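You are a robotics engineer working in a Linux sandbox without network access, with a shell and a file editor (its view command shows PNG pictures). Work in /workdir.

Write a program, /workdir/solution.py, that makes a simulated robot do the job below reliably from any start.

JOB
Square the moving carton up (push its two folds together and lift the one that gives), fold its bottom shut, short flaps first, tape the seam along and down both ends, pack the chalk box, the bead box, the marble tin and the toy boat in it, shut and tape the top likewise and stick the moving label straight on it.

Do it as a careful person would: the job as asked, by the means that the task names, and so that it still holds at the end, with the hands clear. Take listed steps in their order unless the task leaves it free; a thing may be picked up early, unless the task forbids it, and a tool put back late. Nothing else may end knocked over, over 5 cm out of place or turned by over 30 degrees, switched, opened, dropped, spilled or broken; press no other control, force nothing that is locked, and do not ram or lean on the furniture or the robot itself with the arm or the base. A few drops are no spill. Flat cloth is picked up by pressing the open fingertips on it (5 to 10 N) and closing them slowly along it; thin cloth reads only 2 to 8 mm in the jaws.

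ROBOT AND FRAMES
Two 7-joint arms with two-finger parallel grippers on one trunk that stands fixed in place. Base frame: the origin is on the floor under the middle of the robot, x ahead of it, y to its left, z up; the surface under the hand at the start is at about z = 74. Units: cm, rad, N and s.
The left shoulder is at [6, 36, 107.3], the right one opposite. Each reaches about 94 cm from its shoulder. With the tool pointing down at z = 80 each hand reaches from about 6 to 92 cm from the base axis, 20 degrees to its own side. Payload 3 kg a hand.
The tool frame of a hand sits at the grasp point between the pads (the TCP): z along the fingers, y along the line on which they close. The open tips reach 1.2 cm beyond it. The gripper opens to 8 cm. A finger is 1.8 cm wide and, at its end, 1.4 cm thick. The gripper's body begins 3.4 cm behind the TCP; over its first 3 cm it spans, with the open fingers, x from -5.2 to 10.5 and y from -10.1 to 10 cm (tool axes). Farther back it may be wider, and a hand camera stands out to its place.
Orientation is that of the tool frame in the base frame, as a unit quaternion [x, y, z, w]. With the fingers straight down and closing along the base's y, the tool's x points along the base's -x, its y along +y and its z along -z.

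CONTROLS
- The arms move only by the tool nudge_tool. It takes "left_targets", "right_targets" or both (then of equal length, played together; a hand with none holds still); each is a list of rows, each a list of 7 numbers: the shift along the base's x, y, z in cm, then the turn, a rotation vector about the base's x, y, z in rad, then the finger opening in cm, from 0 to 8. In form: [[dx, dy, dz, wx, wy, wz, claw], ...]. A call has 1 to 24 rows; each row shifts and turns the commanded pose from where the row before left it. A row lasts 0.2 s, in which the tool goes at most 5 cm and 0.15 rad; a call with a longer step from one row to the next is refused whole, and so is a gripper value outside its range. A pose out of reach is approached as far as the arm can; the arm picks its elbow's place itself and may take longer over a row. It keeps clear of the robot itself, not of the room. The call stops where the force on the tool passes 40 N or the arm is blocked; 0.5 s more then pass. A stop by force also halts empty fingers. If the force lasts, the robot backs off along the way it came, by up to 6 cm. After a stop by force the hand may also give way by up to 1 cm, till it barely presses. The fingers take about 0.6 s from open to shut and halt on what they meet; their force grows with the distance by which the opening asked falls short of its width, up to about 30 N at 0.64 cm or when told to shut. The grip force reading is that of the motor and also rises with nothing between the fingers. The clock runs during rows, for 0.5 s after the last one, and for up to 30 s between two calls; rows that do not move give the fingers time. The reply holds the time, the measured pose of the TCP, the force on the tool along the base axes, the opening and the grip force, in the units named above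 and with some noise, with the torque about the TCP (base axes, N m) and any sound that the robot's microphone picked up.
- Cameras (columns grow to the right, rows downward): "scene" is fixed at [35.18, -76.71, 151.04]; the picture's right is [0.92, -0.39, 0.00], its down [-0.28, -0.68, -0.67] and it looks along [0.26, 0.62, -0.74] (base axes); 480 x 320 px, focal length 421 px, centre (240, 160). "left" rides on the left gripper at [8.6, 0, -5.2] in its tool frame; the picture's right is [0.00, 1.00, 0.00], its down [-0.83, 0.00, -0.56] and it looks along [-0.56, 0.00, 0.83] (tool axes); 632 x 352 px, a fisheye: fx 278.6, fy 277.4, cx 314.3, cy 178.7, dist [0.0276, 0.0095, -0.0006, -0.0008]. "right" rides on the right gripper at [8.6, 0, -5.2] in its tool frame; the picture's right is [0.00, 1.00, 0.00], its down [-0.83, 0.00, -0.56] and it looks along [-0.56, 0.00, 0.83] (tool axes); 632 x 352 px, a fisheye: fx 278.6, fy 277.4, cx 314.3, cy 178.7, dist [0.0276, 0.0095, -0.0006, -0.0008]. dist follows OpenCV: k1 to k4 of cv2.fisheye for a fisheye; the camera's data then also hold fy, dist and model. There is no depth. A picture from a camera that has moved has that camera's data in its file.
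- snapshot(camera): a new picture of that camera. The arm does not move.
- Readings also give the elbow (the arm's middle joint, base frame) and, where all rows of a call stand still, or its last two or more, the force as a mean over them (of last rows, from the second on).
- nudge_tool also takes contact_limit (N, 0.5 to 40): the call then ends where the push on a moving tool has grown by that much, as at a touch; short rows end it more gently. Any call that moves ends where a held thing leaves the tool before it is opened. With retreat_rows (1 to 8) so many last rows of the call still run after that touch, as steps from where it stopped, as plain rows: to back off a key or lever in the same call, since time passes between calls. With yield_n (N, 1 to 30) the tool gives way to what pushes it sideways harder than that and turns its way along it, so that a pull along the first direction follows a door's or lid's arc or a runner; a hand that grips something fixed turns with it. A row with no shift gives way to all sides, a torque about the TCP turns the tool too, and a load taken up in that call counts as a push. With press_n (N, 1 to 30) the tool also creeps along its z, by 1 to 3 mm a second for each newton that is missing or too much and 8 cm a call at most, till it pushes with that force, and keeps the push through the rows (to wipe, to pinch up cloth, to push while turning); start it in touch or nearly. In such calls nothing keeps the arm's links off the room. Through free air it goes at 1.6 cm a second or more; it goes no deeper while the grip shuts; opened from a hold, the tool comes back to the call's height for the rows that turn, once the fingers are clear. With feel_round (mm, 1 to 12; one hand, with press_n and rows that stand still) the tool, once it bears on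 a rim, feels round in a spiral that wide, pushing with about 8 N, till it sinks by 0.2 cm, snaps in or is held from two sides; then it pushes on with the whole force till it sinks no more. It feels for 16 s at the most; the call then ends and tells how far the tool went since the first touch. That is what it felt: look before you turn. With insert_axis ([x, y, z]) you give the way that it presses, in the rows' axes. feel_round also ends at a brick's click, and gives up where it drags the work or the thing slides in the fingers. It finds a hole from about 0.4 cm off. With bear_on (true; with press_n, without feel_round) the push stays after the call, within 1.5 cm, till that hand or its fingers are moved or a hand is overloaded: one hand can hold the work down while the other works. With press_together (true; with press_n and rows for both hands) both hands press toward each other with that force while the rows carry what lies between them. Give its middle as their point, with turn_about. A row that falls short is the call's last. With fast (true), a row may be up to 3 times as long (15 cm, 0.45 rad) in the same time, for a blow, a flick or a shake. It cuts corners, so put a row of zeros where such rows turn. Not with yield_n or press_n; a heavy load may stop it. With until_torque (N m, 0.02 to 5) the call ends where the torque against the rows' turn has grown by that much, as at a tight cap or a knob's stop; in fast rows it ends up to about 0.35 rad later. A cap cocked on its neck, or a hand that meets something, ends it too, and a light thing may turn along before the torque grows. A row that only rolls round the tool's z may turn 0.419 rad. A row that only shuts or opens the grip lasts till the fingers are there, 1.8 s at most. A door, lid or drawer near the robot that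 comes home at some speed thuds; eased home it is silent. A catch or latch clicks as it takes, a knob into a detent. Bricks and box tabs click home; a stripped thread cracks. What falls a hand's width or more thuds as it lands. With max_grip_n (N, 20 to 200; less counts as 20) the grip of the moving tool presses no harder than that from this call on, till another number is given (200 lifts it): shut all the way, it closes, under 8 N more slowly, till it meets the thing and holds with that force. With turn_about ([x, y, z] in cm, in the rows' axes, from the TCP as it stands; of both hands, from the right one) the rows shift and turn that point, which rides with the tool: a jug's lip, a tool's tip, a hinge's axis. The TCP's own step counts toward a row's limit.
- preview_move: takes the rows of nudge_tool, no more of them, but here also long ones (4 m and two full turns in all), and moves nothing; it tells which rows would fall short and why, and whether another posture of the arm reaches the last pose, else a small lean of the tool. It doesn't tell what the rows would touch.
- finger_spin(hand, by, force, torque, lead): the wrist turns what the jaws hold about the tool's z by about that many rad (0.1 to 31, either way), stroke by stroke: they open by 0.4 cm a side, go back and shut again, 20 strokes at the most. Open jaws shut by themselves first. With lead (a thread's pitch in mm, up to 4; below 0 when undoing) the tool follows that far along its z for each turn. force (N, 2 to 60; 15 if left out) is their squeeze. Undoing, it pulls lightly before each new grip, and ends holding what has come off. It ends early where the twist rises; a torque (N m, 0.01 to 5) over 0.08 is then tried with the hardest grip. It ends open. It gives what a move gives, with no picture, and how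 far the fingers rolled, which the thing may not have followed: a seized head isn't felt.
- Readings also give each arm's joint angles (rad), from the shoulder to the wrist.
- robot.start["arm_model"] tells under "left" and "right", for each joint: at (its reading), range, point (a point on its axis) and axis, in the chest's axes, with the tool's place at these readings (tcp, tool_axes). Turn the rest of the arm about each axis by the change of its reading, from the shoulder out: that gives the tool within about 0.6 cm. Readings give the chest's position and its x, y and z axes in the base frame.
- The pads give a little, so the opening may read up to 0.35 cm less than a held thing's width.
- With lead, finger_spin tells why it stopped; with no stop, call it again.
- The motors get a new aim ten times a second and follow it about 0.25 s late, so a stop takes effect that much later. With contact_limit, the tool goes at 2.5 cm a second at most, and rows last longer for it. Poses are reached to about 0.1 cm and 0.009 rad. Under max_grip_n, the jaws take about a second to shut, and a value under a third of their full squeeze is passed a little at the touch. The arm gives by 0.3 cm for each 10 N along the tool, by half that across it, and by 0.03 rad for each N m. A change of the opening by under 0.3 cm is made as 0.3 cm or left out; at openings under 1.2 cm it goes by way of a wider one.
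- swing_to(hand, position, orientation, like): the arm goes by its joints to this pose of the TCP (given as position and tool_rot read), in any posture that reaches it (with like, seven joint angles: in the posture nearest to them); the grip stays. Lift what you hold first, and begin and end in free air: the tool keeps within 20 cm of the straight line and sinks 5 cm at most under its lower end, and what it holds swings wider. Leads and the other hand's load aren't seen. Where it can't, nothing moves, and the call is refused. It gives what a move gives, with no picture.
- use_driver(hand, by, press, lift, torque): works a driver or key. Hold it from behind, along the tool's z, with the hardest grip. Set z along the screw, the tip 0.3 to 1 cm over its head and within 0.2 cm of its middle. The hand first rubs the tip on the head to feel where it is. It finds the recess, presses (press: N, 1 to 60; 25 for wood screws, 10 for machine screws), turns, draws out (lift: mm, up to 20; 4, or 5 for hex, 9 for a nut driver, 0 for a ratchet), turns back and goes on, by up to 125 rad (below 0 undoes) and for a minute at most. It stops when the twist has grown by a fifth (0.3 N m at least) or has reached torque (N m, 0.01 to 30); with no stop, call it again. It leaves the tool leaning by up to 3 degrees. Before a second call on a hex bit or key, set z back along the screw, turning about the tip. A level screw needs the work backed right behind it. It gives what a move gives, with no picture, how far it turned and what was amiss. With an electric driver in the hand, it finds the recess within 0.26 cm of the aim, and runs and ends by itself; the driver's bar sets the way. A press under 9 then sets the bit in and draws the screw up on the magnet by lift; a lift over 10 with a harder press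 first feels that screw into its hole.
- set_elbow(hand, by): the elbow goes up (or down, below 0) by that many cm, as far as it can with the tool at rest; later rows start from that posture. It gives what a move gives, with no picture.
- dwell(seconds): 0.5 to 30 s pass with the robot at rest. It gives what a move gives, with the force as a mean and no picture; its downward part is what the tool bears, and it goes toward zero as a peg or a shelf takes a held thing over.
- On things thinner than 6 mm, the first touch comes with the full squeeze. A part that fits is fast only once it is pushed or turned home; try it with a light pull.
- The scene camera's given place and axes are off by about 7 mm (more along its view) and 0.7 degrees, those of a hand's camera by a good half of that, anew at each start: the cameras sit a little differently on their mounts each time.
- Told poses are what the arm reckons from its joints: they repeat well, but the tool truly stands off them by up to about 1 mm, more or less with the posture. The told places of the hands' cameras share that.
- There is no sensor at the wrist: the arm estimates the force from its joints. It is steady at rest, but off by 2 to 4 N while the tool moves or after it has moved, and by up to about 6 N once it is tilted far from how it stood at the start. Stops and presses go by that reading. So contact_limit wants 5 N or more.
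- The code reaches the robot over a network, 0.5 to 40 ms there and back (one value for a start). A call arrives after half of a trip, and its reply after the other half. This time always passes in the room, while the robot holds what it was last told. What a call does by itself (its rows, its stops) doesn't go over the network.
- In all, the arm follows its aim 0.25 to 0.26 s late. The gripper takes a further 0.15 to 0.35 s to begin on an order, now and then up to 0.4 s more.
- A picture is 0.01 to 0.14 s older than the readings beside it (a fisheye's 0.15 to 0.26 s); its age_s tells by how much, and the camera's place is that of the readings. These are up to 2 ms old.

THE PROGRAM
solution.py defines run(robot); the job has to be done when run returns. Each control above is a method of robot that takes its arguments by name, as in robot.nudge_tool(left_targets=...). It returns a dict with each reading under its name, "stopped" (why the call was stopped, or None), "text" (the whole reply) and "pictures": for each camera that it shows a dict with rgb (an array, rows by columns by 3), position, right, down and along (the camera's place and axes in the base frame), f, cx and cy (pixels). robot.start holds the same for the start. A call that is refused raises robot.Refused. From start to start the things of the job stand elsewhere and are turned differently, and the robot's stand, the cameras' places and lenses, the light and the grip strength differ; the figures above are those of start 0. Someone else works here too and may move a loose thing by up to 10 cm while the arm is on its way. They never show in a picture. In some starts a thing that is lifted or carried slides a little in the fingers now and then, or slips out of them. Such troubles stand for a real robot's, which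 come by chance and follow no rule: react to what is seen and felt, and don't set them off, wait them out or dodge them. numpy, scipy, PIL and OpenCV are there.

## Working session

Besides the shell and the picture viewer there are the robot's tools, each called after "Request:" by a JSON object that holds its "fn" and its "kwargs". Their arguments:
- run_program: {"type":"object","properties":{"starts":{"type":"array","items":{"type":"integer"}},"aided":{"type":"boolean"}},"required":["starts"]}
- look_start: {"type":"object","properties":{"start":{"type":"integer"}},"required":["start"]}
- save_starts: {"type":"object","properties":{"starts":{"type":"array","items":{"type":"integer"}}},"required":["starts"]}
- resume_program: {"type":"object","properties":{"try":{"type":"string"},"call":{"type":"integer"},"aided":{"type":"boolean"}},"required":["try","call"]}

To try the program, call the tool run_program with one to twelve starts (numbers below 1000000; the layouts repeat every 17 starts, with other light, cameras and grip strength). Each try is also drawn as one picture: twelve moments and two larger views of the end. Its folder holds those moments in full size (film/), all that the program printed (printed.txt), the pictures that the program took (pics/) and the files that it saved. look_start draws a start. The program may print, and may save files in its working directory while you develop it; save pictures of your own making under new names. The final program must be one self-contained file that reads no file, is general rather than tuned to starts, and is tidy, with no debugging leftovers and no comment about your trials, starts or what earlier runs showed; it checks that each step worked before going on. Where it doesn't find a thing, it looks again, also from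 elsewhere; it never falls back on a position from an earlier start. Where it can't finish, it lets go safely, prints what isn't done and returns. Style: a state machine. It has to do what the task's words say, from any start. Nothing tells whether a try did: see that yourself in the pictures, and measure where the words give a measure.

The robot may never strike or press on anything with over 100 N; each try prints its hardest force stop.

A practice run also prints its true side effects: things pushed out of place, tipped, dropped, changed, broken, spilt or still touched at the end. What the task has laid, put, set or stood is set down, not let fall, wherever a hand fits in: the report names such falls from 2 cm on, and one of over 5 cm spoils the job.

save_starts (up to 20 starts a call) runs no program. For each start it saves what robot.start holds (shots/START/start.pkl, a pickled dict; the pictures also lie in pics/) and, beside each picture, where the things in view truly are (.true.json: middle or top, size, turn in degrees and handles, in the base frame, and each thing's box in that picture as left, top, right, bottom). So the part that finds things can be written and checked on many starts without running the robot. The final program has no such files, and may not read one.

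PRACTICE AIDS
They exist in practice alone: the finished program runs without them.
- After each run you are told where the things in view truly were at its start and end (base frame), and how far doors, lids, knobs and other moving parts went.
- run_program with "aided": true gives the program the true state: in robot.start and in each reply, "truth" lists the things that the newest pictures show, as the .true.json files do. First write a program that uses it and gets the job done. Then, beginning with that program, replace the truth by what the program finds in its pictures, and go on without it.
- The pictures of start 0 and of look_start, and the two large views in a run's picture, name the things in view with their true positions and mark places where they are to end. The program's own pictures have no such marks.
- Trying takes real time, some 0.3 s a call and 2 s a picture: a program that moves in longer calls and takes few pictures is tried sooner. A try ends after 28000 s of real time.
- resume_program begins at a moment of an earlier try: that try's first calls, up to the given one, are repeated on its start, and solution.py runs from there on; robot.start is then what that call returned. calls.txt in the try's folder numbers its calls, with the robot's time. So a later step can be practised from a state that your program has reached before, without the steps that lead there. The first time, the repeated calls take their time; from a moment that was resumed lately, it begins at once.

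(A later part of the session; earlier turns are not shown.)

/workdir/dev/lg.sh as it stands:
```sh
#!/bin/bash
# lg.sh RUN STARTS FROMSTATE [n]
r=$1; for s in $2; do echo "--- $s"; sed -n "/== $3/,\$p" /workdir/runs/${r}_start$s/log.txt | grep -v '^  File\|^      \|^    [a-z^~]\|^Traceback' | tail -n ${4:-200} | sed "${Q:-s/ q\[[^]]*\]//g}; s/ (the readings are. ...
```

```bash
cd /workdir; cat src/d_view.py src/e_eyes.py
```

```text
# ---------------------------------------------------------------- pictures

# Hue, its spread, and the least and most saturation, of the log colour ratios against the white table.
COLOURS = {"card": (57, 13, 0.17, 0.62), "yellow": (79, 11, 0.25, 0.9), "brown": (36, 13, 0.15, 0.45),
           "blue": (-133, 22, 0.25, 3), "purple": (-64, 25, 0.25, 3), "red": (3, 20, 0.45, 3),
           "teal": (-178, 22, 0.25, 3), "roll": (57, 14, 0.55, 3)}


class Camera:
    """What is learnt about a hand's camera: its white, and a shift and turn of its mount in its own axes."""

    def __init__(self):
        self.white, self.mount = None, np.zeros(6)


class View:
    """A picture from a hand's camera."""

    def __init__(self, camera, picture, pose, opening):
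        self.camera, self.position = camera, np.array(picture["position"], float)
        self.axes = Rotation.from_matrix(np.column_stack([picture[k] for k in ("right", "down", "along")])).as_matrix()
        self.focal, self.centre = vec(picture["f"], picture["fy"]), vec(picture["cx"], picture["cy"])
        self.lens = np.r_[np.array(picture["dist"], float)[::-1], 1]
        self.rgb = cv2.GaussianBlur(np.asarray(picture["rgb"], np.float32), (0, 0), 0.8)
        self.free = self.unblocked(pose, opening)
        light = np.log(self.rgb + 4)
        self.tint = np.dstack([light[..., 0] - light[..., 1], light[..., 1] - light[..., 2], light[..., 1]])
        if camera.white is None:
            table = self.sample(self.tint, self.project(grid(vec(65, 0, TABLE), 30, 50, 1))).reshape(-1, 3)
            table = table[(np.hypot(*(table[:, :2] - vec(0.04, 0.09)).T) < 0.2) & (np.abs(table[:, 2] - 4.5) < 1.03)]
            if len(table) < 50:
                raise Trouble("the table is not in view")
            camera.white = np.median(table[table[:, 2] >= np.median(table[:, 2])], 0).astype(np.float32)
        self.tint -= camera.white

    def unblocked(self, pose, opening):
        """Where the picture shows neither the hand itself nor the lens's rim."""
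        free = np.zeros(self.rgb.shape[:2], np.uint8)
        cv2.circle(free, tuple(map(int, self.centre)), int(self.focal[0] * 1.1), 1, -1)
        free[-22:] = free[:3] = 0
        for side in (-1, 1):
            finger = [(x, side * (opening / 2 + y), z) for x in (-1.1, 1.1) for y, z in
                      ((-0.2, 1.35), (1.6, 1.35), (-0.2, -1.2), (3.3, -2), (0.3, -3.4), (4.5, -3.4))]
            corners = self.project(pose[0] + np.array(finger) @ pose[1].T).astype(np.int32)
            cv2.fillConvexPoly(free, cv2.convexHull(corners), 0)
        return cv2.erode(free, np.ones((9, 9), np.uint8)).astype(np.float32)

    def eye(self, mount=None):
        mount = self.camera.mount if mount is None else mount
        return self.position + self.axes @ mount[:3], self.axes @ Rotation.from_rotvec(mount[3:]).as_matrix()

    def project(self, points, mount=None):
        position, axes = self.eye(mount)
        d = (points - position) @ axes
        off = np.hypot(d[..., 0], d[..., 1]) + 1e-9
        angle = np.minimum(np.arctan2(off, d[..., 2]), 1.6)
        return self.centre + self.focal * d[..., :2] * (angle * np.polyval(self.lens, angle ** 2) / off)[..., None]

    def rays(self, pixels):
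        d = (pixels - self.centre) / self.focal
        angle = bent = np.linalg.norm(d, axis=-1, keepdims=True) + 1e-9
        for _ in range(5):
            angle = bent / np.polyval(self.lens, angle ** 2)
        return np.concatenate([d * np.sin(angle) / bent, np.cos(angle)], -1) @ self.eye()[1].T

    @staticmethod
    def sample(image, pixels):
        where = pixels.reshape(len(pixels), -1, 2).astype(np.float32)
        return cv2.remap(image, where, None, cv2.INTER_LINEAR).reshape(pixels.shape[:-1] + image.shape[2:])

    def like(self, colour):
        """How much each pixel has a colour, from 0 to 1."""
        strength = np.hypot(self.tint[..., 0], self.tint[..., 1])
        if colour == "white":
            return np.clip((0.2 - strength) / 0.1, 0, 1) * np.clip((self.tint[..., 2] + 0.9) / 0.5, 0, 1)
        hue, spread, least, most = COLOURS[colour]
        off = wrap(np.degrees(np.arctan2(self.tint[..., 1], self.tint[..., 0])) - hue) / spread
        return (np.clip((strength - least) / 0.12 + 0.5, 0, 1) * np.clip((most - strength) / 0.12 + 0.5, 0, 1)
                / (1 + off ** 4)).astype(np.float32)


def grid(middle, half_x, half_y, cell):
    x, y = np.meshgrid(np.arange(-half_x, half_x + 0.01, cell), np.arange(-half_y, half_y + 0.01, cell))
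    return middle + np.stack([x, y, 0 * x], -1)


def find_patch(views, colour, size, middle, reach, cell):
    """The place, and how well it is filled, of the level rectangle of a size that best covers a colour."""
    points = grid(middle, reach, reach, cell)
    pixels = [view.project(points) for view in views]
    seen = [view.sample(view.free, at) for view, at in zip(views, pixels)]
    score = sum(s * view.sample(1.2 * view.like(colour) - 0.2 - 0.6 * view.like("white"), at)
                for view, at, s in zip(views, pixels, seen))
    score = score / np.maximum(sum(seen), 1)
    best, centre = (-1, None), ((len(points) - 1) / 2,) * 2
    for yaw in range(-90, 90, 3):
        spin = cv2.getRotationMatrix2D(centre, yaw, 1)
        filled = cv2.blur(cv2.warpAffine(score, spin, score.shape), [int(s / cell) | 1 for s in size])
        _, most, _, at = cv2.minMaxLoc(filled)
        if most > best[0]:
            best = most, Place(*middle[:2], yaw).moved(*(np.array(at) - centre) * cell)
    return best[1], best[0]


# ---------------------------------------------------------------- fitting shapes to outlines
# A shape is an array of slabs, each a corner and three edges.

def block(x, y, z):
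    return np.array([[(x[0], y[0], z[0]), (x[1] - x[0]) * X, (y[1] - y[0]) * Y, (z[1] - z[0]) * UP]])


def disc(x, y, radius, z):
    bar = block(0.978 * radius * vec(-1, 1), 0.262 * radius * vec(-1, 1), z)
    return np.concatenate([posed(bar, (vec(x, y, 0), turn(UP, yaw))) for yaw in range(0, 180, 30)])


def posed(slabs, pose):
    return slabs @ pose[1].T + np.outer(vec(1, 0, 0, 0), pose[0])


def level(slabs, height, x, y, yaw):
    return posed(slabs, Place(x, y, yaw).pose(height))


def covered(view, slabs, pixels):
    """Whether the rays through some pixels meet any of the slabs."""
    own = np.linalg.inv(slabs[:, 1:])
    start = np.einsum("si,sij->sj", view.eye()[0] - slabs[:, 0], own)[:, None]
    along = np.einsum("ni,sij->snj", view.rays(pixels), own) + 1e-12
    first, second = -start / along, (1 - start) / along
    return (np.minimum(first, second).max(2) < np.maximum(first, second).min(2)).any(0)


def on_slabs(slabs, index, shares):
    return slabs[index, 0] + np.einsum("ni,nij->nj", shares, slabs[index, 1:])


def outline(view, slabs, spacing):
    """Points of a shape's outline in a view: their slab, their place on it, their pixel and the outward direction."""
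    eyes = np.einsum("si,sij->sj", view.eye()[0] - slabs[:, 0], np.linalg.inv(slabs[:, 1:]))
    found = []
    for i, eye in enumerate(eyes):
        facing = eye < 0, eye > 1
        for k, m, n in ((0, 1, 2), (1, 2, 0), (2, 0, 1)):
            count = int(np.linalg.norm(slabs[i, k + 1]) / spacing)
            for s, t in ((0, 0), (0, 1), (1, 0), (1, 1)):
                if count and facing[s][m] != facing[t][n]:
                    rows = np.zeros((count, 7))
                    rows[:, [0, 1 + m, 1 + n, 4 + k]] = i, s, t, 1
                    rows[:, 1 + k] = (np.arange(count) + 0.5) / count
                    found.append(rows)
    found = np.concatenate(found)
    index, shares, edge = found[:, 0].astype(int), found[:, 1:4], found[:, 4:]
    pixels = view.project(on_slabs(slabs, index, shares))
    along = view.project(on_slabs(slabs, index, shares + 0.01 * edge)) - pixels
    inward = view.project(on_slabs(slabs, index, shares + 0.05 * (0.5 - shares) * (1 - edge))) - pixels
    normals = along[:, ::-1] * vec(1, -1) / (np.linalg.norm(along, axis=1, keepdims=True) + 1e-9)
    normals *= -np.sign((normals * inward).sum(1, keepdims=True))
    keep = (view.sample(view.free, pixels) > 0.9) & ~covered(view, slabs, pixels + 2.5 * normals)
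    return index[keep], shares[keep], pixels[keep], normals[keep]


def edges(view, like, pixels, normals, reach):
    """How far outward from each pixel a colour ends, and how clearly."""
    offsets = np.arange(-reach - 4, reach + 4.1, 0.5)
    lines = pixels[:, None] + normals[:, None] * offsets[:, None]
    colour, rgb = view.sample(like, lines), view.sample(view.rgb, lines)
    step = (colour[:, :-16] + colour[:, 3:-13] - colour[:, 13:-3] - colour[:, 16:]) / 2
    step *= view.sample(view.free, lines)[:, 8:-8]
    sharp = np.linalg.norm(rgb[:, 6:-10] - rgb[:, 10:-6], axis=2)
    best = np.argmax(step * np.sqrt(sharp) * (1 - 0.4 * np.abs(offsets[8:-8]) / reach), 1)
    return offsets[8:-8][best], np.clip(step[np.arange(len(best)), best], 0, 1)


class Fit:
    """Values of a shape that make its outline meet the ends of a colour in some views."""

    def __init__(self, shape, colour, views, values, spread, spacing=0.8):
        self.shape, self.views, self.spacing = shape, views, spacing
        self.likes = [view.like(colour) for view in views]
        self.prior, self.spread = np.array(values, float), np.array(spread, float)
        self.values, self.pairs, self.agreement = self.prior, [], 0.0

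    @property
    def place(self):
        return Place(*self.values[:3])

    def match(self, reach):
        slabs, self.pairs, agree = self.shape(*self.values), [], [np.zeros(12)]
        for view, like in zip(self.views, self.likes):
            index, shares, pixels, normals = outline(view, slabs, self.spacing)
            if len(index):
                offset, weight = edges(view, like, pixels, normals, reach)
                self.pairs.append((view, index, shares, pixels + offset[:, None] * normals, normals, weight))
                agree.append((np.abs(offset) < 2.1) & (weight > 0.25))
        self.agreement = np.concatenate(agree).mean()

    def search(self, reach, swing):
        """Takes the first three values, a level place, to the best within a distance and an angle."""
        slabs, middle = self.shape(*self.values), vec(*self.values[:2], 0)
        shifts, yaws = grid(0 * UP, reach, reach, 0.8).reshape(-1, 1, 3), np.arange(-swing, swing + 1, 5)
        score = np.zeros((len(yaws), len(shifts)))
        for view, like in zip(self.views, self.likes):
            index, shares, _, normals = outline(view, slabs, 2 * self.spacing)
            for row, yaw in zip(score, yaws if len(index) else ()):
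                pixels = view.project((on_slabs(slabs, index, shares) - middle) @ turn(UP, yaw).T + middle + shifts)
                step = view.sample(like, pixels - 7 * normals) - view.sample(like, pixels + 7 * normals)
                row += (step * view.sample(view.free, pixels)).sum(1)
        i, j = np.unravel_index(np.argmax(score), score.shape)
        self.prior = self.values = np.r_[self.values[:3] + vec(*shifts[j, 0, :2], yaws[i]), self.values[3:]]
        return self

    def misses(self, values, mounts, scale):
        slabs, out = self.shape(*values), [(values - self.prior) / self.spread * 3]
        for view, index, shares, pixels, normals, weight in self.pairs:
            miss = ((view.project(on_slabs(slabs, index, shares), mounts.get(view.camera)) - pixels) * normals).sum(1)
            out.append(weight * np.sign(miss) * scale * np.sqrt(np.log1p((miss / scale) ** 2)))
        return np.concatenate(out)


def settle(fits, reaches=(14, 8, 4, 4), cameras=()):
    """Refines some fits together, and with them the mounts of some cameras."""
    play = vec(0.27, 0.27, 0.27, 0.005, 0.005, 0.005)
    cuts = np.cumsum([len(fit.values) for fit in fits] + [6] * len(cameras))[:-1]
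    for reach in reaches:
        def misses(values):
            parts = np.split(values, cuts)
            mounts = {camera: part * play for camera, part in zip(cameras, parts[len(fits):])}
            return np.concatenate([fit.misses(part, mounts, reach / 4) for fit, part in zip(fits, parts)]
                                  + [3 * part for part in parts[len(fits):]])

        for fit in fits:
            fit.match(reach)
        start = np.concatenate([fit.values for fit in fits] + [camera.mount / play for camera in cameras])
        parts = np.split(least_squares(misses, start, max_nfev=6, x_scale="jac").x, cuts)
        for fit, part in zip(fits, parts):
            fit.values = part
        for camera, part in zip(cameras, parts[len(fits):]):
            camera.mount = part * play
    for fit in fits:
        fit.match(4)
    return fits[0]


# ---------------------------------------------------------------- the shapes of the things

def carton(origin, u, v, shear, first=(0, 0, 0, 0), second=(0, 0, 0, 0)):
    """Walls and flaps round the carton's middle; u is along a long wall. The flaps' angles are inward from straight."""
    w = np.cross(u, v)
    long, short = 22 * u, 15 * (cos(shear) * u + sin(shear) * v)
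    corner, slabs = origin - (long + short) / 2, []
    for i, side in enumerate((long, short, -long, -short)):
        out = unit(np.cross(side, w))
        slabs.append([corner - WALL / 2 * w, side, CARD * out, WALL * w])
        for end, angle in ((w, first[i]), (-w, second[i])):
            thick = CARD * (out * cos(angle) + end * sin(angle))
            slabs.append([corner + (WALL * end + 0.5 * unit(side) + CARD * out - thick) / 2, side - 0.5 * unit(side),
                          thick, FLAP * (end * cos(angle) - out * sin(angle))])
        corner = corner + side
    return np.array(slabs)


def lying_carton(x, y, yaw, shear=2):
    """Placed by its left fold."""
    fold = Place(x, y, yaw)
    return carton(fold(11 + 7.5 * cos(shear), 0, CARD + 7.5 * sin(shear)), fold.a, UP, shear)


def flat_carton(x, y, yaw):
    return lying_carton(*Place(x, y, yaw)(-18.5)[:2], yaw)


def standing_carton(bottom_up, x, y, yaw, shear, *flaps):
    """The upper flaps are in the order of their sides: b, -a, -b, a."""
    box = Place(x, y, yaw)
    middle = box(0, 0, RIM[bottom_up] - WALL / 2)
    return carton(middle, -box.a, -box.b, shear, flaps, [0 if bottom_up else 90] * 4)


board = partial(level, block((-17.5, 17.5), (-15, 15), (0, BOARD)), 0)

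# The gun's frame has its origin where the handle is held, x toward the roller and z along the roll's axis.
GUN = np.concatenate([block((-10.3, 2.6), (-1, 1), (-1.8, 1.2)), disc(8.4, 2.67, 3.7, (2.3, 2.6))])
GUN_HEIGHT, ROLLER = 4.0, vec(19.05, -3.3, 0)
GUN_GRIP = np.zeros(3), turn(Y, -27) @ np.diag([1.0, -1, -1])
GUN_POINTS = np.array([ROLLER, (8.4, 8.2, 0), (-10.3, 0, 0)]) @ GUN_GRIP[1]


# ---------------------------------------------------------------- finding things

class Eyes:
    def __init__(self, arms):
        self.arms = arms
        self.cameras = {hand: Camera() for hand in HANDS}
        self.first, self.boards = [], {}

    def look(self, hands=HANDS):
        arms = self.arms
        return [View(self.cameras[hand], arms.picture(hand), arms.pose(hand), arms.opening(hand)) for hand in hands]

    def layout(self, views):
        """Fits of the flat carton and of both boards."""
        fits = []
        for shape, colour, size in ((flat_carton, "card", (37, 25)), (board, "yellow", (35, 30)),
                                    (board, "brown", (35, 30))):
            place, filled = find_patch(views, colour, size, vec(65, 0, TABLE + 1), 72, 0.6)
            if filled < 0.15:
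                raise Trouble("nothing %s is in view" % colour)
            fits.append(Fit(shape, colour, views, (place.x, place.y, place.yaw), (9, 9, 30), 1))
        settle(fits, (10, 6))
        return fits

    @staticmethod
    def by_slots(flat, views):
        """The flat carton's place, headed away from the fold that is nearer to its upper slots."""
        def darkness(place):
            points = np.array([[place(a - 3.5, side * b, 1) for a in np.arange(-2, 2.1, 0.2)]
                               for side in (-1, 1) for b in np.arange(6, 12, 0.5)])
            light = np.concatenate([view.sample(view.tint[..., 2], at)[view.sample(view.free, at).min(1) > 0.9]
                                    for view, at in ((view, view.project(points)) for view in views)])
            return np.mean(np.median(light, 1) - light.min(1)) if len(light) else 0.15

        return max((flat, flat.moved(yaw=180)), key=darkness).facing(-90, 360)

    def survey(self):
        self.first = self.look()
        return self.layout(self.first)[0].place

    def calibrate(self):
        """Looks a second time with the hands turned, which shows how the cameras sit on their mounts."""
        views = self.first + self.look()
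        fits = self.layout(views)
        settle(fits, (6, 4, 4), list(self.cameras.values()))
        if min(fit.agreement for fit in fits) < 0.55 or fits[0].agreement < 0.7:
            raise Trouble("the views of the table disagree")
        self.boards = {"yellow": fits[1].place, "brown": fits[2].place}
        return self.by_slots(fits[0].place, views), self.front(), self.lane()

    def front(self):
        return self.boards["brown"].x - 17.5

    def lane(self):
        """The free stretch of y between the near halves of the boards."""
        rim = np.array([(17.5 * a, 15 * b) for s in np.linspace(-1, 1, 40) for t in (-1, 1) for a, b in ((s, t), (t, s))])
        brown, yellow = (np.array([self.boards[name](*p) for p in rim]) for name in ("brown", "yellow"))
        return brown[brown[:, 0] < self.front() + 18, 1].max(), yellow[yellow[:, 0] < self.front() + 18, 1].min()

    @staticmethod
    def locate(what, shape, colour, views, values, spread, enough=0.6, spacing=0.8):
        """Fits a shape where it is expected or, failing that, somewhere round there."""
        best = None
        for reach, swing in ((0, 0), (3, 10), (12, 40)):
            fit = Fit(shape, colour, views, values, spread, spacing)
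            settle([fit.search(reach, swing) if reach else fit])
            best = fit if best is None or fit.agreement > best.agreement else best
            if best.agreement > enough + 0.15:
                break
        if best.agreement < enough:
            raise Trouble("the %s is not where it should be" % what)
        return best

    def flat(self, guess):
        views, yellow = self.look(), self.boards["yellow"]
        self.boards["yellow"] = self.locate("toys' board", board, "yellow", views, yellow.values, (3, 3, 5), 0.4).place
        return self.locate("carton", flat_carton, "card", views, guess.values, (9, 9, 30)).place, self.lane()

    def tube(self, fold):
        fit = self.locate("carton", lying_carton, "card", self.look([LEFT]), (*fold.values, 50), (5, 5, 10, 5))
        return fit.place, fit.values[3]

    def box(self, hands, guess, bottom_up, shear, flaps):
        fit = self.locate("carton", partial(standing_carton, bottom_up), "card", self.look(hands),
                          (*guess.values, shear, *flaps), (3, 3, 10, 10, 15, 15, 15, 15), 0.3)
        return fit.place, fit.values[3]

    def gun(self, views, around):
        handle, _ = find_patch(views, "red", (13, 2.6), around(0, 0, GUN_HEIGHT + 1), 24, 0.4)
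        fits = [Fit(partial(level, GUN, GUN_HEIGHT), "red", views, way.moved(a=3.9).values, (3, 3, 10), 0.6)
                for way in (handle, handle.moved(yaw=180))]
        best = max((settle([fit.search(2, 10)]) for fit in fits), key=lambda fit: fit.agreement)
        if best.agreement < 0.6:
            raise Trouble("the tape gun is not in view")
        return best.place

    def gun_in_hand(self):
        """The gun's pose in the right hand's axes: it can slide along the pads and turn between them."""
        def held(along, up, pitch):
            return compose(inverse(GUN_GRIP), (vec(along, 0, up), turn(Y, pitch)))

        hand = self.arms.pose(RIGHT)
        fit = Fit(lambda *slip: posed(GUN, compose(hand, held(*slip))), "red", self.look([RIGHT]), (0, 0, 0),
                  (2, 2, 10), 0.25)
        if settle([fit], (40, 20, 8, 4)).agreement < 0.3:
            raise Trouble("the tape gun is not seen in the hand")
        return held(*fit.values)
```

```bash
cd /workdir; cat src/p_job.py src/z_dev.py; cat dev/main.py dev/mk.py
```

```text
# ---------------------------------------------------------------- the job

def touching(point, axes, edge, opening=0.0):
    """The pose that brings a point of the hand, given in the tool's axes, to a place."""
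    return point - axes @ edge, axes, opening


def folding(crease, outward, angle, reach, lean=0.0):
    """Shut fingers against the outside of a flap that is folded inward by an angle from upright."""
    along, face = UP * cos(angle) - outward * sin(angle), outward * cos(angle) + UP * sin(angle)
    if angle + lean < 0:
        return touching(crease + 7.4 * along + CARD * face, leaning(outward, lean), vec(-0.9, 0, reach - 6.2))
    return touching(crease + reach * along + CARD * face, leaning(outward, lean),
                    vec(-0.9 if angle + lean < 90 else 0.9, 0, 1.2))


def raised(pose, shift):
    return (pose[0] + shift, *pose[1:])


def together(stages):
    return {hand: [stage[hand] for stage in stages] for hand in HANDS}


def steps(first, last, size):
    return np.linspace(first, last, int(abs(last - first) / size) + 2)


class Job:
    """Each state is a method that does one step, checks it and returns the name of the next state."""

    def __init__(self, robot):
        self.arms = Arms(robot)
        self.eyes = Eyes(self.arms)
        self.bottom_up, self.gun = True, None

    @property
    def rim(self):
        """Height of the creases that are uppermost."""
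        return RIM[self.bottom_up]

    def rest(self, hand):
        side = SIDE[hand] * Y
        return vec(self.work.x - 8, self.work.y, 112) + 30 * side, leaning(side)

    @staticmethod
    def over_flat(place, height, spread=11):
        """Both hands on a line through the flat carton's middle, the fingertips at a height."""
        return {hand: (place(-SIDE[hand] * spread, 0, height + 1.2), leaning(-place.a), 2) for hand in HANDS}

    def survey(self):
        arms = self.arms
        arms.enter({hand: [(vec(48, 22 * SIDE[hand], 116), leaning(-X, -12))] for hand in HANDS})
        flat = self.eyes.survey()
        arms.enter({hand: [self.over_flat(Place(flat.x - 3, flat.y, -90), 30, 17)[hand]] for hand in HANDS})
        self.flat, self.front, self.lane = self.eyes.calibrate()
        low, high = self.lane
        x, y = max(self.front + 10, 58), np.clip(-4, low + 18, max(low + 18, high - 17))
        self.work = Place(x, y, bearing(vec(x, y, 0) - SHOULDER) + 95 - (x - 55) * 0.15)
        return "place_flat"

    def place_flat(self):
        """Slides the flat carton to where a finger fits beside each fold; it may have to push the toys' board aside."""
        arms, flat, (low, high) = self.arms, self.flat, self.lane
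        goal = Place(self.front + 5, low + 18.5 + np.clip((high - low - 37) / 2, FINGER_ROOM, 5), -90)
        swing, way = np.clip(wrap(goal.yaw - flat.yaw), -90, 90), [flat]
        if abs(swing) > 8:
            turning = Place(goal.x, max(goal.y, low + 23), flat.yaw)
            way += [turning.moved(yaw=angle) for angle in steps(0, swing, 8)]
        if high - goal.y - 18.5 < FINGER_ROOM + 0.5:
            way += [goal, goal.moved(a=-FINGER_ROOM - 1.2)]
        line = [place.moved(yaw=swing - np.clip(swing, -40, 40)) for place in way + [goal]]
        way = together([self.over_flat(place, 0.65) for place in line])
        arms.enter({hand: [raised(way[hand][0], 14 * UP), *way[hand]] for hand in HANDS})
        arms.move(together([self.over_flat(line[0], 2)]))
        arms.move(together([self.over_flat(line[0], 0.65)]), step=0.3)
        arms.move({hand: way[hand][1:] for hand in HANDS}, step=2, angle=0.1, hold=1)
        arms.move(together([self.over_flat(line[-1], 10), self.over_flat(goal, 24, 19)]))
        self.flat, self.lane = self.eyes.flat(goal)
        return "open_up"

    def open_up(self):
        """Pushes the two folds together, so that the right one rises, and takes it on till the walls are past square.

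        The left hand has to lean away from the rising wall; the carton slides right so that it stays off the toys.
        """
        arms, start = self.arms, self.flat.moved(a=-18.5)
        aside, ahead = max(0, 13.5 - (self.lane[1] - start.y)), max(0, 54 - start.x)
        body = np.array([[-4.3, 0, -5.2], [-4.3, 0, -8.7]])

        def poses(angle, squeeze, lower=0.0, share=0.0):
            at = start.moved(aside * share * np.interp(angle, [30, 55], [0, 1]), ahead * share - 1.3)
            lean = np.clip(angle - 46, 0, 28)
            axes, height = leaning(-at.a, lean), np.interp(angle, [10, 25], [0.25, 0.55]) + 2.3 * sin(lean)
            corners = at.local(at(0, 0, height - CARD) + body @ axes.T)
            fold = CARD * sin(angle) + max(0, *(corners[:, 0] - corners[:, 2] * cos(angle) / sin(angle)))
            right = fold + 22 + 15 * cos(angle) + CARD * sin(angle) + lower * max(0, -cos(angle))
            return (touching(at(squeeze, 0, height), axes, vec(-0.9, 0, 1.2), 5),
                    touching(at(right - squeeze, 0, 0.28 + 15 * sin(angle) - lower), turn(at.b, 5) @ leaning(-at.a),
                             vec(0.9, 0, 1.2), 5))

        def play(stages, **options):
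            arms.move(dict(zip(HANDS, zip(*(poses(*stage) for stage in stages)))), **options)

        beside = poses(2, -0.3)
        arms.move({hand: [raised(pose, z * UP) for z in (9, 3, 1.5)] for hand, pose in zip(HANDS, beside)})
        play([(2, -0.3), (2, 0)], step=0.3)
        play([(2, 1.1), (5, 1.1)], step=0.13)
        play([(10, 0.8), (15, 0.55), (25, 0.35), (35, 0.2), (42, 0.1), (35, 0), (25, 0), (14, -0.3), (12, -0.8),
              (12, -0.8, 1.8), (14, 0, 1.8), (20, 0.2, 1.8), (30, 0.2, 1.8)], step=0.8)
        play([(angle, 0.15, 1.8, np.interp(angle, [30, 50], [0, 1])) for angle in range(35, 76, 5)], step=1.0)
        play([(angle, 0.2, 2.4, 1) for angle in (80, 85, 90, 95, 100, 104)], step=0.6, hold=6)
        play([(angle, 0, 2.4, 1) for angle in range(100, 49, -10)] + [(44, -0.3, 2.4, 1)], step=1.5)
        fold = start.moved(a=0.8 * aside, b=ahead)
        arms.move({LEFT: [raised(arms.aim[LEFT], 12 * UP), (fold(-8, 0, 32), leaning(Y, -10))],
                   RIGHT: [raised(arms.aim[RIGHT], 12 * UP), self.rest(RIGHT)]})
        self.tube, self.shear = self.eyes.tube(fold)
        return "stand_up"

    def stand_up(self):
        """Takes the upper bottom flap and sets the carton on its top flaps."""
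        arms, tube, work, shear = self.arms, self.tube, self.work, self.shear
        crease = tube(11 + 15 * cos(shear) - PINCH, -WALL / 2, CARD * 1.5 + 15 * sin(shear))
        end = work(PINCH - 7.5 * cos(shear), -7.675 * sin(shear), self.rim - 0.1)
        swing = wrap(work.yaw + 180 - tube.yaw)

        def holding(point, pitch, yaw=0.0, back=0.0, opening=0):
            tilt = turn(UP, yaw) @ turn(tube.a, -pitch)
            return point - (5.8 + back) * tilt @ tube.b, tilt @ turn(UP, -12) @ tool(tube.b, -tube.a), opening

        reach = [holding(crease + 12 * UP, 10, 0, 5, 5), holding(crease, 10, 0, 5, 5), holding(crease, 10, 0, 0, 5)]
        lift = [holding(crease + 4 * UP, 20), holding(0.7 * crease + 0.3 * end + 9 * UP, 40),
                holding(end + 6 * UP, 70, swing / 3), holding(end + 3 * UP, 92, swing)]
        arms.enter({LEFT: reach + lift})
        arms.move({LEFT: reach[1:]}, step=3)
        arms.grip({LEFT: 0})
        arms.move({LEFT: lift}, step=3, angle=0.12)
        arms.move({LEFT: [holding(end + 0.15 * UP, 90, swing)]}, step=1)
        return "square"

    def square(self):
        """Holds both long flaps, shears the walls past square and back, and bends these flaps outward."""
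        arms, work, hold = self.arms, self.work, {RIGHT: PINCH}

        def pinching(hand, box, shear, bend=0.0, opening=0):
            side = SIDE[hand]
            crease = box(side * (hold[hand] - 7.5 * cos(shear)), -side * 7.675 * sin(shear), self.rim - 0.1)
            tilt = turn(box.a, side * bend)
            return crease + 5.8 * tilt @ UP, tilt @ leaning(side * box.a, 12), opening

        def both(stages):
            return {hand: [pinching(hand, work, *stage) for stage in stages] for hand in HANDS}

        above = raised(pinching(RIGHT, work, self.shear, 0, 5), 12 * UP - 6 * work.a)
        arms.enter({RIGHT: [above, pinching(RIGHT, work, 70), pinching(RIGHT, work, 90, 55)]})
        box, shear = self.eyes.box([RIGHT], work, True, self.shear + 5, (0, 0, 0, 0))
        hold[LEFT] = box.local(arms.pose(LEFT)[0])[0] + 7.5 * cos(shear)
        take = pinching(RIGHT, box, shear, 0, 5)
        arms.move({RIGHT: [raised(take, 6 * UP - 1.2 * box.a), take]}, step=3)
        arms.grip({RIGHT: 0})
        arms.move(both([(s,) for s in [*steps(shear, 136, 8), 136, 136, *steps(136, 90, 8)]]), step=2)
        arms.move(both([(90, bend) for bend in (15, 30, 45, 55, 55, 40, 25)]))
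        arms.grip({hand: 5 for hand in HANDS})
        arms.move({hand: [raised(arms.aim[hand], -5 * arms.aim[hand][1][:, 2]),
                          (work(SIDE[hand] * 14, 0, self.rim + 16), leaning(SIDE[hand] * work.a), 0)] for hand in HANDS})
        self.box, self.shear = self.eyes.box(HANDS, work, True, 88, (-25, 0, -25, 0))
        return "fold_short"

    def fold_short(self):
        arms, box = self.arms, self.box
        outward = {LEFT: box.a, RIGHT: -box.a}

        def at(hand, angle):
            return folding(box(0, 0, self.rim - 0.1) + 11 * outward[hand], outward[hand], angle,
                           np.interp(angle, [0, 60, 100, 130], [6, 5, 4, 3.2]))

        first = 0 if self.bottom_up else -60
        arms.move({hand: [raised(at(hand, first), 2 * outward[hand] + z * UP) for z in (6, 0)] for hand in HANDS})
        arms.move({hand: [at(hand, angle) for angle in [*steps(first, 130, 9), 130, *steps(130, 70, 15)]]
                   for hand in HANDS}, step=1.5)
        arms.move({hand: [raised(arms.aim[hand], 10 * UP + 5 * outward[hand])] for hand in HANDS})
        self.eyes.box(HANDS, box, self.bottom_up, 90, (-25, 69, -25, 69))
        return "fold_long"

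    def fold_long(self):
        """The right hand holds the short flaps down till the first long flap covers them."""
        arms, box = self.arms, self.box
        outward = {LEFT: -box.b, RIGHT: box.b}
        first = -28 if self.bottom_up else -60

        def at(hand, angle):
            return folding(box(0, 0, self.rim) + 7.5 * outward[hand], outward[hand], angle,
                           np.interp(angle, [0, 60, 100], [6, 4.5, 4]), np.interp(angle, [0, 60], [0, 28]))

        def beside(hand, height):
            return raised(at(hand, first), 2 * outward[hand] + height * UP)

        def holding(height):
            return box(0, 4.3, self.rim + 1.2 + height), leaning(box.b), 8

        arms.enter({LEFT: [beside(LEFT, 12), at(LEFT, 0), at(LEFT, 92)], RIGHT: [holding(14), at(RIGHT, 92)]})
        arms.move({LEFT: [beside(LEFT, 0)], RIGHT: [holding(4)]})
        arms.move({RIGHT: [holding(-0.5)]}, step=1.2)
        arms.move({LEFT: [at(LEFT, angle) for angle in steps(first, 65, 9)]}, step=1.2)
        arms.move({RIGHT: [holding(3), holding(11), beside(RIGHT, 8), beside(RIGHT, 0)]}, step=3)
        arms.move({LEFT: [at(LEFT, angle) for angle in steps(65, 92, 9)]}, step=1.2)
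        arms.move({RIGHT: [at(RIGHT, angle) for angle in steps(first, 92, 9)]}, step=1.2, hold=2)
        arms.move({hand: [raised(arms.aim[hand], 4 * UP + outward[hand])] for hand in HANDS}, step=1.5)
        arms.move({LEFT: [raised(arms.aim[LEFT], 8 * UP), (box(10, 0, self.rim + 20), leaning(box.a))],
                   RIGHT: [raised(arms.aim[RIGHT], 8 * UP), self.rest(RIGHT)]})
        self.box, self.shear = self.eyes.box([LEFT], box, self.bottom_up, 90, (45, 69, 45, 69))
        return "take_gun"

    def take_gun(self):
        arms, brown = self.arms, self.eyes.boards["brown"]
        guess = self.gun or Place(brown.x - 5, brown.y + 5, 0)
        above = compose(guess.pose(GUN_HEIGHT + 24), GUN_GRIP)
        arms.enter({RIGHT: [(*above, 7), raised(above, -24 * UP)]})
        gun = self.eyes.gun(self.eyes.look([RIGHT]), guess)
        self.gun = self.gun or gun
        grip = compose(gun.pose(GUN_HEIGHT), GUN_GRIP)
        arms.move({RIGHT: [(*raised(grip, -8 * grip[1][:, 2]), 7), raised(grip, -3 * grip[1][:, 2])]})
        arms.move({RIGHT: [grip]}, step=1.5)
        arms.grip({RIGHT: 0}, hold=3)
        self.eyes.gun_in_hand()
        arms.move({RIGHT: [raised(grip, z * UP) for z in (1, 3, 25)]}, step=3)
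        self.held = self.eyes.gun_in_hand()
        return "tape"

    def rolling(self, a, z, tilt):
        """The right hand's pose with the roller over the seam at a height, the gun's handle tilted forward."""
        box = self.box
        axes = turn(box.b, tilt) @ np.column_stack([-UP, -box.a, box.b])
        return compose((box(a, 0, self.rim + CARD + z) - axes @ ROLLER, axes), inverse(self.held))

    def tape(self):
        """One strip up the first end, along the seam and down the other end, while the left hand holds the carton."""
        arms, box, top, at = self.arms, self.box, self.rim + CARD, self.rolling

        def straddling(height):
            return touching(box(8, 0, top + height), leaning(box.a, 25), vec(0.9, 0, 1.2), 8)

        def pressing(a, b, height):
            return box(a, b, top + 1.2 + height), leaning(-box.b), 0

        start = [at(-17, 7, -53), at(-17, -5.2, -53), at(-13.5, -5.2, -53)]
        up = [(-5.2, -53), (-2.5, -64), (0, -75), (1.2, -75), (2, -75)]
        over = [at(-12 + k, 2, -75 + 80 * k) for k in np.linspace(0, 1, 7)]
        along = [(-11, 5), (-6, 7), (-1, 10), (5, 15), (11, 22)]
        round_edge = [at(12, 1.2, 30), at(13, 1, 45), at(13.3, -0.3, 77)]
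        lead = dense([*start, *(at(-12.3, *p) for p in up), *over], 2.5, 0.1)
        path = joint_path(RIGHT, lead + dense([*(at(a, 1, t) for a, t in along), *round_edge, at(12.3, -5.5, 77),
                                               at(12.4, -5.5, 30)], 2.5, 0.1))
        if path is None:
            raise Trouble("the right arm cannot follow the seam")
        arms.enter({LEFT: [straddling(14), straddling(0), pressing(10, -22, 8), pressing(-3, -5, 0)]})
        arms.move({LEFT: [straddling(6)]})
        arms.move({LEFT: [straddling(3), straddling(1)]}, step=1)
        arms.move({LEFT: [straddling(-0.5)]}, step=0.3)
        arms.route(RIGHT, path[0], top + TABLE + 4 if self.bottom_up else 92, GUN_POINTS)
        self.held = self.eyes.gun_in_hand()
        arms.move({RIGHT: [at(-17, -5.2, -53), at(-13.5, -5.2, -53)]}, step=3, hold=3)
        a = -13.5 + arms.feel(RIGHT, box.a, 5, 2.5)
        arms.move({RIGHT: [at(a, *p) for p in up]}, step=0.6, angle=0.08)
        arms.glide(RIGHT, over[1:], path[len(lead) - 1])
        z = 2 - arms.feel(RIGHT, -UP, 6, 2)
        arms.move({RIGHT: [at(a, z, tilt) for a, tilt in along[1:3]]}, step=1, angle=0.08)
        arms.move({LEFT: [straddling(5), pressing(10, -22, 8)]})
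        arms.move({RIGHT: [at(a, z, tilt) for a, tilt in along[3:]]}, step=1, angle=0.08)
        arms.move({RIGHT: round_edge}, step=2, angle=0.08)
        arms.move({LEFT: [pressing(-3, -18, 7), pressing(-3, -5, 3), pressing(-3, -5, 1)]})
        arms.move({LEFT: [pressing(-3, -5, -0.5)]}, step=0.3, hold=2)
        a = 13.3 - arms.feel(RIGHT, -box.a, 4, 2.5)
        arms.move({RIGHT: [at(a, -5.5, 77)]}, step=0.6)
        arms.move({RIGHT: [at(a + 0.4, -5.5, tilt) for tilt in (60, 45, 35, 28, 28)]}, step=2, angle=0.08)
        arms.move({RIGHT: [at(a + 3, -5.5, 28), at(20, -4, 28)]}, step=1.5)
        arms.move({LEFT: [pressing(-3, -8, 7), pressing(0, -24, 10)], RIGHT: [at(20, -4, 28), at(20, 8, 28)]})
        self.held = self.eyes.gun_in_hand()
        return "return_gun"

    def return_gun(self):
        arms = self.arms
        arms.move({RIGHT: [self.rolling(0, 9, 10)]})

        def above(height):
            return compose(self.gun.pose(GUN_HEIGHT + height), inverse(self.held))

        arms.enter({RIGHT: [above(22), above(0)]}, TABLE + self.rim + 4, GUN_POINTS)
        self.held = self.eyes.gun_in_hand()
        arms.move({RIGHT: [above(2)]}, step=3)
        arms.move({RIGHT: [above(0.05)]}, step=0.4)
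        arms.grip({RIGHT: 7})
        arms.move({RIGHT: [raised(above(0), -6 * above(0)[1][:, 2]), above(24)]})
        self.eyes.gun(self.eyes.look([RIGHT]), self.gun)
        return "turn_over" if self.bottom_up else "take_label"
# ---- dev only
import pickle, json, time, traceback
np.set_printoptions(precision=1, suppress=True, linewidth=220)
_log=open('log.txt','w')
def log(*a): _log.write(' '.join(str(x) for x in a)+'\n'); _log.flush()
TRUTH={}; NCALL=[0]; QUIET=[False]
def _f(v): return '['+' '.join('%.1f'%x for x in v)+']'
_call=Arms.call
def _logged(self,name,**kw):
    try: rep=_call(self,name,**kw)
    except Exception as e: log('REFUSED',name,e); raise
    NCALL[0]+=1
    if name=='snapshot':
        for t in rep.get('truth') or []: TRUTH[t['name']]=dict(t,n=NCALL[0])
        return rep
    hs=[h for h in HANDS if h+'_targets' in kw or kw.get('hand')==h]
    ex=[l for l in rep['text'].split('\n') if not l.startswith(('t:','left_','right_','chest','left joints','right joints','stops so far'))]
    if not QUIET[0] or ex and not ex[0].startswith('heard'):
        log('#%d %.0fs%s'%(NCALL[0],rep['t'],' sw' if name=='swing_to' else ''),*['%s%s F%s o%.1f q%s'%(h[0].upper(),_f(self.pose(h)[0]),_f(self.force(h)),self.opening(h),_f(self.joints(h))) for h in hs],' | '.join(ex)[:200])
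    return rep
Arms.call=_logged
import sys
def _pic(self,cam,_o=Arms.picture):
    pic=_o(self,cam); tr=self.readings.get('truth'); name='%03d_%s_%s'%(NCALL[0],STATE[0],cam[0])
    pickle.dump({'pic':pic,'truth':tr,'state':{k:v for k,v in self.readings.items() if k.startswith(('left','right','t'))and k!='truth'}},open(name+'.pkl','wb')); cv2.imwrite(name+'.png',pic['rgb'][:,:,::-1]); return pic
Arms.picture=_pic; STATE=['']
def tell(*keys):
    for n,t in TRUTH.items():
        if any(k in n for k in keys) and t['n']>=NCALL[0]-1: log('   T',n,{k:v for k,v in t.items() if k in('centre','top','yaw','tilt','now','handles')})
def angles():
    c=TRUTH.get('moving carton'); i=TRUTH.get('moving carton inside'); new=lambda t:t and t['n']>=NCALL[0]-1
    log('   A',' '.join('%s=%.0f'%(''.join(w[0] for w in n.split()[2:]),t['now']) for n,t in sorted(TRUTH.items()) if 'now' in t and new(t) and abs(t['now'])>1.5), new(c) and (c['centre'],c['yaw'],c['tilt']), new(i) and i['top'])
def _settle(fits,*a,_o=settle,**k):
    r=_o(fits,*a,**k); log('   fit',*['%s %.2f'%(_f(f.values),f.agreement) for f in fits]); return r
settle=_settle
def _wrapeyes(name):
    o=getattr(Eyes,name)
    def w(self,*a,**k):
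        try: return o(self,*a,**k)
        finally: angles()
    setattr(Eyes,name,w)
for _n in ('calibrate','flat','tube','box'): _wrapeyes(_n)
def _gih(self,_o=Eyes.gun_in_hand):
    r=_o(self); t=TRUTH.get('red tape gun')
    if t and t['n']>=NCALL[0]-1:
        g=compose(self.arms.pose(RIGHT),r); log('   gun err centre',_f(g[0]+g[1]@vec(5,1.67,0)-t['centre']),'handle',_f(g[0]+g[1]@vec(-4.4,0,0)-t['handles'][0]))
    return r
Eyes.gun_in_hand=_gih
def _gun(self,*a,_o=Eyes.gun):
    r=_o(self,*a); log('   gun centre',_f(r(5,1.67)),'%.1f'%r.yaw); tell('gun'); return r
Eyes.gun=_gun

def run(robot):
    import base64
    job=Job(robot); state='survey'
    for t in robot.start.get('truth') or []: TRUTH[t['name']]=dict(t,n=0)
    if CHECK:
        ck=pickle.loads(base64.b64decode(CHECK)); state=ck['state']; NCALL[0]=ck['n']; TRUTH.update(ck['truth'])
        un=lambda v:Place(*v[1:]) if isinstance(v,tuple) and len(v)==4 and isinstance(v[0],str) and v[0]=='Place' else {k:un(x) for k,x in v.items()} if isinstance(v,dict) else v
        job.__dict__.update(un(ck['job'])); job.arms.aim,job.arms.claw=ck['aim'],ck['claw']; [job.eyes.cameras[h].__dict__.update(ck['cams'][h]) for h in HANDS]; job.eyes.__dict__.update(un(ck['eyes']))
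    else: pickle.dump(robot.start,open('start.pkl','wb'))
    pk=lambda v:('Place',v.x,v.y,v.yaw) if isinstance(v,Place) else {k:pk(x) for k,x in v.items() if k not in('arms','eyes')} if isinstance(v,dict) else v
    while state:
        STATE[0]=state; log('==',state,NCALL[0],'%.0fs'%job.arms.readings['t'])
        pickle.dump(dict(state=state,n=NCALL[0],truth=TRUTH,job=pk(job.__dict__),cams={h:c.__dict__ for h,c in job.eyes.cameras.items()},eyes=pk({k:v for k,v in job.eyes.__dict__.items() if k not in('cameras','first','fits')}),aim=job.arms.aim,claw=job.arms.claw),open('ck_%03d_%s.pkl'%(NCALL[0],state),'wb'))
        if state==STOP or not hasattr(job,state): break
        try: state=job.step(state) if hasattr(job,'step') else getattr(job,state)()
        except Exception: log(traceback.format_exc()[-900:]); break
#!/usr/bin/env python3
# mk.py [stop=STATE] [from=RUN:STATE[:k]] [extra files]
import sys,glob,base64,os,py_compile
os.chdir('/workdir'); o=dict(a.split('=') for a in sys.argv[1:] if '=' in a); extra=[a for a in sys.argv[1:] if '=' not in a]
ck=''
if 'from' in o:
    r,st,*k=o['from'].split(':'); d=glob.glob('runs/%s*'%r)[0]; f=sorted(glob.glob(d+'/ck_*_%s.pkl'%st),key=lambda f:int(os.path.basename(f).split('_')[1]))[int(k[0]) if k else -1]
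    ck=base64.b64encode(open(f,'rb').read()).decode(); print('resume',os.path.basename(d),int(os.path.basename(f).split('_')[1]))
src=''.join(open(f).read() for f in sorted(glob.glob('src/[a-y]_*.py'))+['src/z_dev.py']+extra+['dev/main.py'])
open('solution.py','w').write(src+'\nSTOP=%r\nCHECK=%r\n'%(o.get('stop'),ck)); py_compile.compile('solution.py',doraise=True)
```

```bash
cd /workdir; head -40 runs/046_start0/log.txt | sed 's/ q\[[^]]*\]//g' | cut -c1-200; ls runs/046_start0 runs/046_start0/film; echo; dev/lg.sh 044 "0" open_up | head -14
```

```text
== survey 0 0s
#1 2s sw L[57.2 24.9 106.9] F[-1.3 -0.5 0.3] o8.0 
#2 5s sw L[48.0 22.0 116.0] F[-0.9 -1.1 2.2] o8.0 
#3 7s sw R[52.4 -14.8 106.4] F[0.0 1.4 -0.8] o8.0 
#4 10s sw R[47.9 -22.0 116.0] F[-0.4 1.7 -1.7] o8.0 
   fit [59.9 -9.7 84.6] 0.74 [60.9 26.8 -0.8] 0.63 [61.1 -44.9 -1.8] 0.78
#7 13s sw R[56.9 -26.7 105.2] F[-0.1 2.0 0.1] o8.0 
#8 15s L[56.9 7.3 105.3] F[-0.9 -0.7 1.5] o2.0 
   fit [60.3 -9.2 84.5] 0.59 [60.9 26.9 -0.8] 0.68 [61.5 -44.7 -1.7] 0.55
   fit [60.5 -9.7 84.5] 0.86 [61.5 26.6 -0.9] 0.92 [62.0 -44.4 -1.6] 0.78
   A bw=178 lw=2 rw=2 ([61.4, -2.2, 74.2], -95.0, 0) [56.9, -1.8, 81.8]
== place_flat 10 15s
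#11 20s sw R[61.9 -21.1 102.3] F[-1.3 -0.7 -3.0] o8.0 
#12 22s sw R[59.5 -20.7 89.9] F[-1.1 2.4 -0.4] o8.0 
#13 24s L[61.5 1.1 89.9] F[-0.5 -0.3 1.5] o2.0 
#14 25s L[61.6 1.1 77.2] F[-0.1 -0.8 1.3] o2.0 R[59.5 -20.6 77.2] F[0.1 1.1 -0.7] o2.0 
#15 27s L[61.6 1.2 76.2] F[-2.8 3.0 8.8] o2.0 R[59.5 -20.6 76.4] F[-5.5 0.1 15.7] o2.0 
#16 30s L[49.6 3.2 76.2] F[-0.2 5.8 9.9] o2.0 R[49.6 -18.6 76.5] F[-0.6 5.2 12.9] o2.0 
#17 31s L[49.5 11.1 99.2] F[-1.0 -0.2 1.5] o2.0 R[49.5 -26.8 99.2] F[-0.5 2.3 -1.1] o2.0 
   fit [61.1 29.0 -1.7] 0.84
   fit [49.4 -7.4 -89.0] 0.82
   A bw=178 lw=2 rw=2 ([49.8, -0.3, 74.2], -90.0, 0) [45.3, -0.3, 81.8]
== open_up 19 31s
#20 34s L[47.8 12.2 76.9] F[-1.1 0.5 0.1] o5.0 R[48.5 -27.2 77.4] F[0.1 2.1 0.2] o5.0 
#21 35s L[47.8 11.9 75.4] F[-0.8 0.2 2.2] o5.0 R[48.4 -26.9 76.0] F[-1.3 1.0 -0.3] o5.0 
#22 39s L[47.8 10.7 75.5] F[0.5 0.5 2.0] o5.0 R[48.5 -25.8 76.7] F[-0.6 1.2 -1.3] o5.0 
#23 44s L[47.8 12.0 75.6] F[-0.1 0.3 1.6] o5.0 R[48.5 -26.4 80.4] F[-0.6 0.8 -0.2] o5.0 
#24 48s L[47.9 11.6 75.7] F[1.4 0.6 1.1] o5.0 R[48.5 -25.0 81.0] F[-0.4 0.3 -2.3] o5.0 
#25 53s L[52.9 1.9 76.1] F[-1.6 10.3 1.7] o5.0 R[53.4 -26.8 88.1] F[-0.1 -0.1 -1.4] o5.0 
#26 57s L[53.0 1.9 76.1] F[-1.6 11.0 1.8] o5.0 R[53.3 -23.1 87.5] F[-1.2 -0.5 -0.2] o5.0 
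#27 60s L[52.8 6.2 75.8] F[0.3 0.3 2.9] o5.0 R[53.4 -29.4 83.4] F[0.3 0.5 -0.3] o5.0 
#28 65s L[54.1 10.2 105.2] F[-1.8 0.2 1.4] o5.0 R[50.3 -35.0 111.2] F[-0.1 1.9 -2.0] o5.0 
#29 66s L[54.1 10.4 106.0] F[-1.9 1.0 1.1] o5.0 R[50.1 -35.2 111.9] F[-0.6 -0.1 -2.7] o5.0 
   fit [51.5 0.8 -90.1 49.5] 0.64
   fit [50.7 0.8 -89.8 49.0] 0.61
   fit [48.3 0.8 -89.9 49.6] 0.54
   A bw=178 lw=2 rw=2 ([51.5, -10.4, 74.2], -90.0, 0) [47.1, -10.3, 81.8]
== stand_up 30 66s
#31 69s sw L[35.7 -11.9 99.9] F[4.2 2.8 3.6] o5.0 
#32 71s L[40.8 -11.8 86.9] F[3.7 0.5 2.3] o5.0 
runs/046_start0:
005_survey_l.pkl
005_survey_l.png
006_survey_r.pkl
006_survey_r.png
009_survey_l.pkl
009_survey_l.png
010_survey_r.pkl
010_survey_r.png
018_place_flat_l.pkl
018_place_flat_l.png
019_place_flat_r.pkl
019_place_flat_r.png
030_open_up_l.pkl
030_open_up_l.png
038_square_r.pkl
038_square_r.png
calls.txt
ck_000_survey.pkl
ck_010_place_flat.pkl
ck_019_open_up.pkl
ck_030_stand_up.pkl
ck_035_square.pkl
film
film.png
log.txt
pics
printed.txt
solution.py
start.pkl

runs/046_start0/film:
00_0s.png
01_7s.png
02_20s.png
03_25s.png
04_31s.png
05_39s.png
06_53s.png
07_60s.png
08_65s.png
09_71s.png
10_81s.png
11_84s.png

--- 0
== open_up 19 31s
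#20 33s L[48.1 12.2 77.4] F[-0.9 0.4 0.9] o5.0 R[48.3 -27.5 77.9] F[-0.1 1.6 1.1] o5.0 
#21 35s L[48.1 11.8 75.2] F[-1.1 1.1 0.7] o5.0 R[48.4 -27.1 75.8] F[-0.1 -1.5 0.5] o5.0 
#22 39s L[48.3 11.8 75.2] F[-1.7 25.9 5.1] o5.0 R[48.4 -27.0 76.6] F[-0.8 -25.4 -1.0] o5.0 
#23 44s L[48.1 12.0 75.4] F[-0.5 0.7 2.3] o5.0 R[48.3 -26.4 80.3] F[0.1 1.1 0.3] o5.0 
#24 47s L[48.2 12.1 75.3] F[-0.1 9.5 3.6] o5.0 R[48.4 -25.4 81.1] F[0.0 -9.7 0.3] o5.0 
#25 53s L[52.8 4.3 75.9] F[0.7 3.1 3.6] o5.0 R[52.9 -22.4 88.5] F[0.5 -4.5 0.3] o5.0 
#26 58s L[52.8 3.8 75.8] F[0.6 1.0 3.0] o5.0 R[53.0 -26.4 88.1] F[-0.9 1.7 -0.9] o5.0 
#27 63s L[54.0 8.6 105.2] F[0.2 -0.7 1.4] o5.0 R[50.1 -35.1 111.3] F[-1.1 1.5 -2.8] o5.0 
#28 64s L[54.1 8.9 106.0] F[-0.5 -0.5 0.2] o5.0 R[50.0 -35.3 112.0] F[-0.2 1.1 -1.5] o5.0 
   fit [54.1 3.2 -88.9 39.1] 0.87
   A bw=132 lw=48 rw=48 False [50.0, -8.7, 81.8]
== stand_up 29 64s
```

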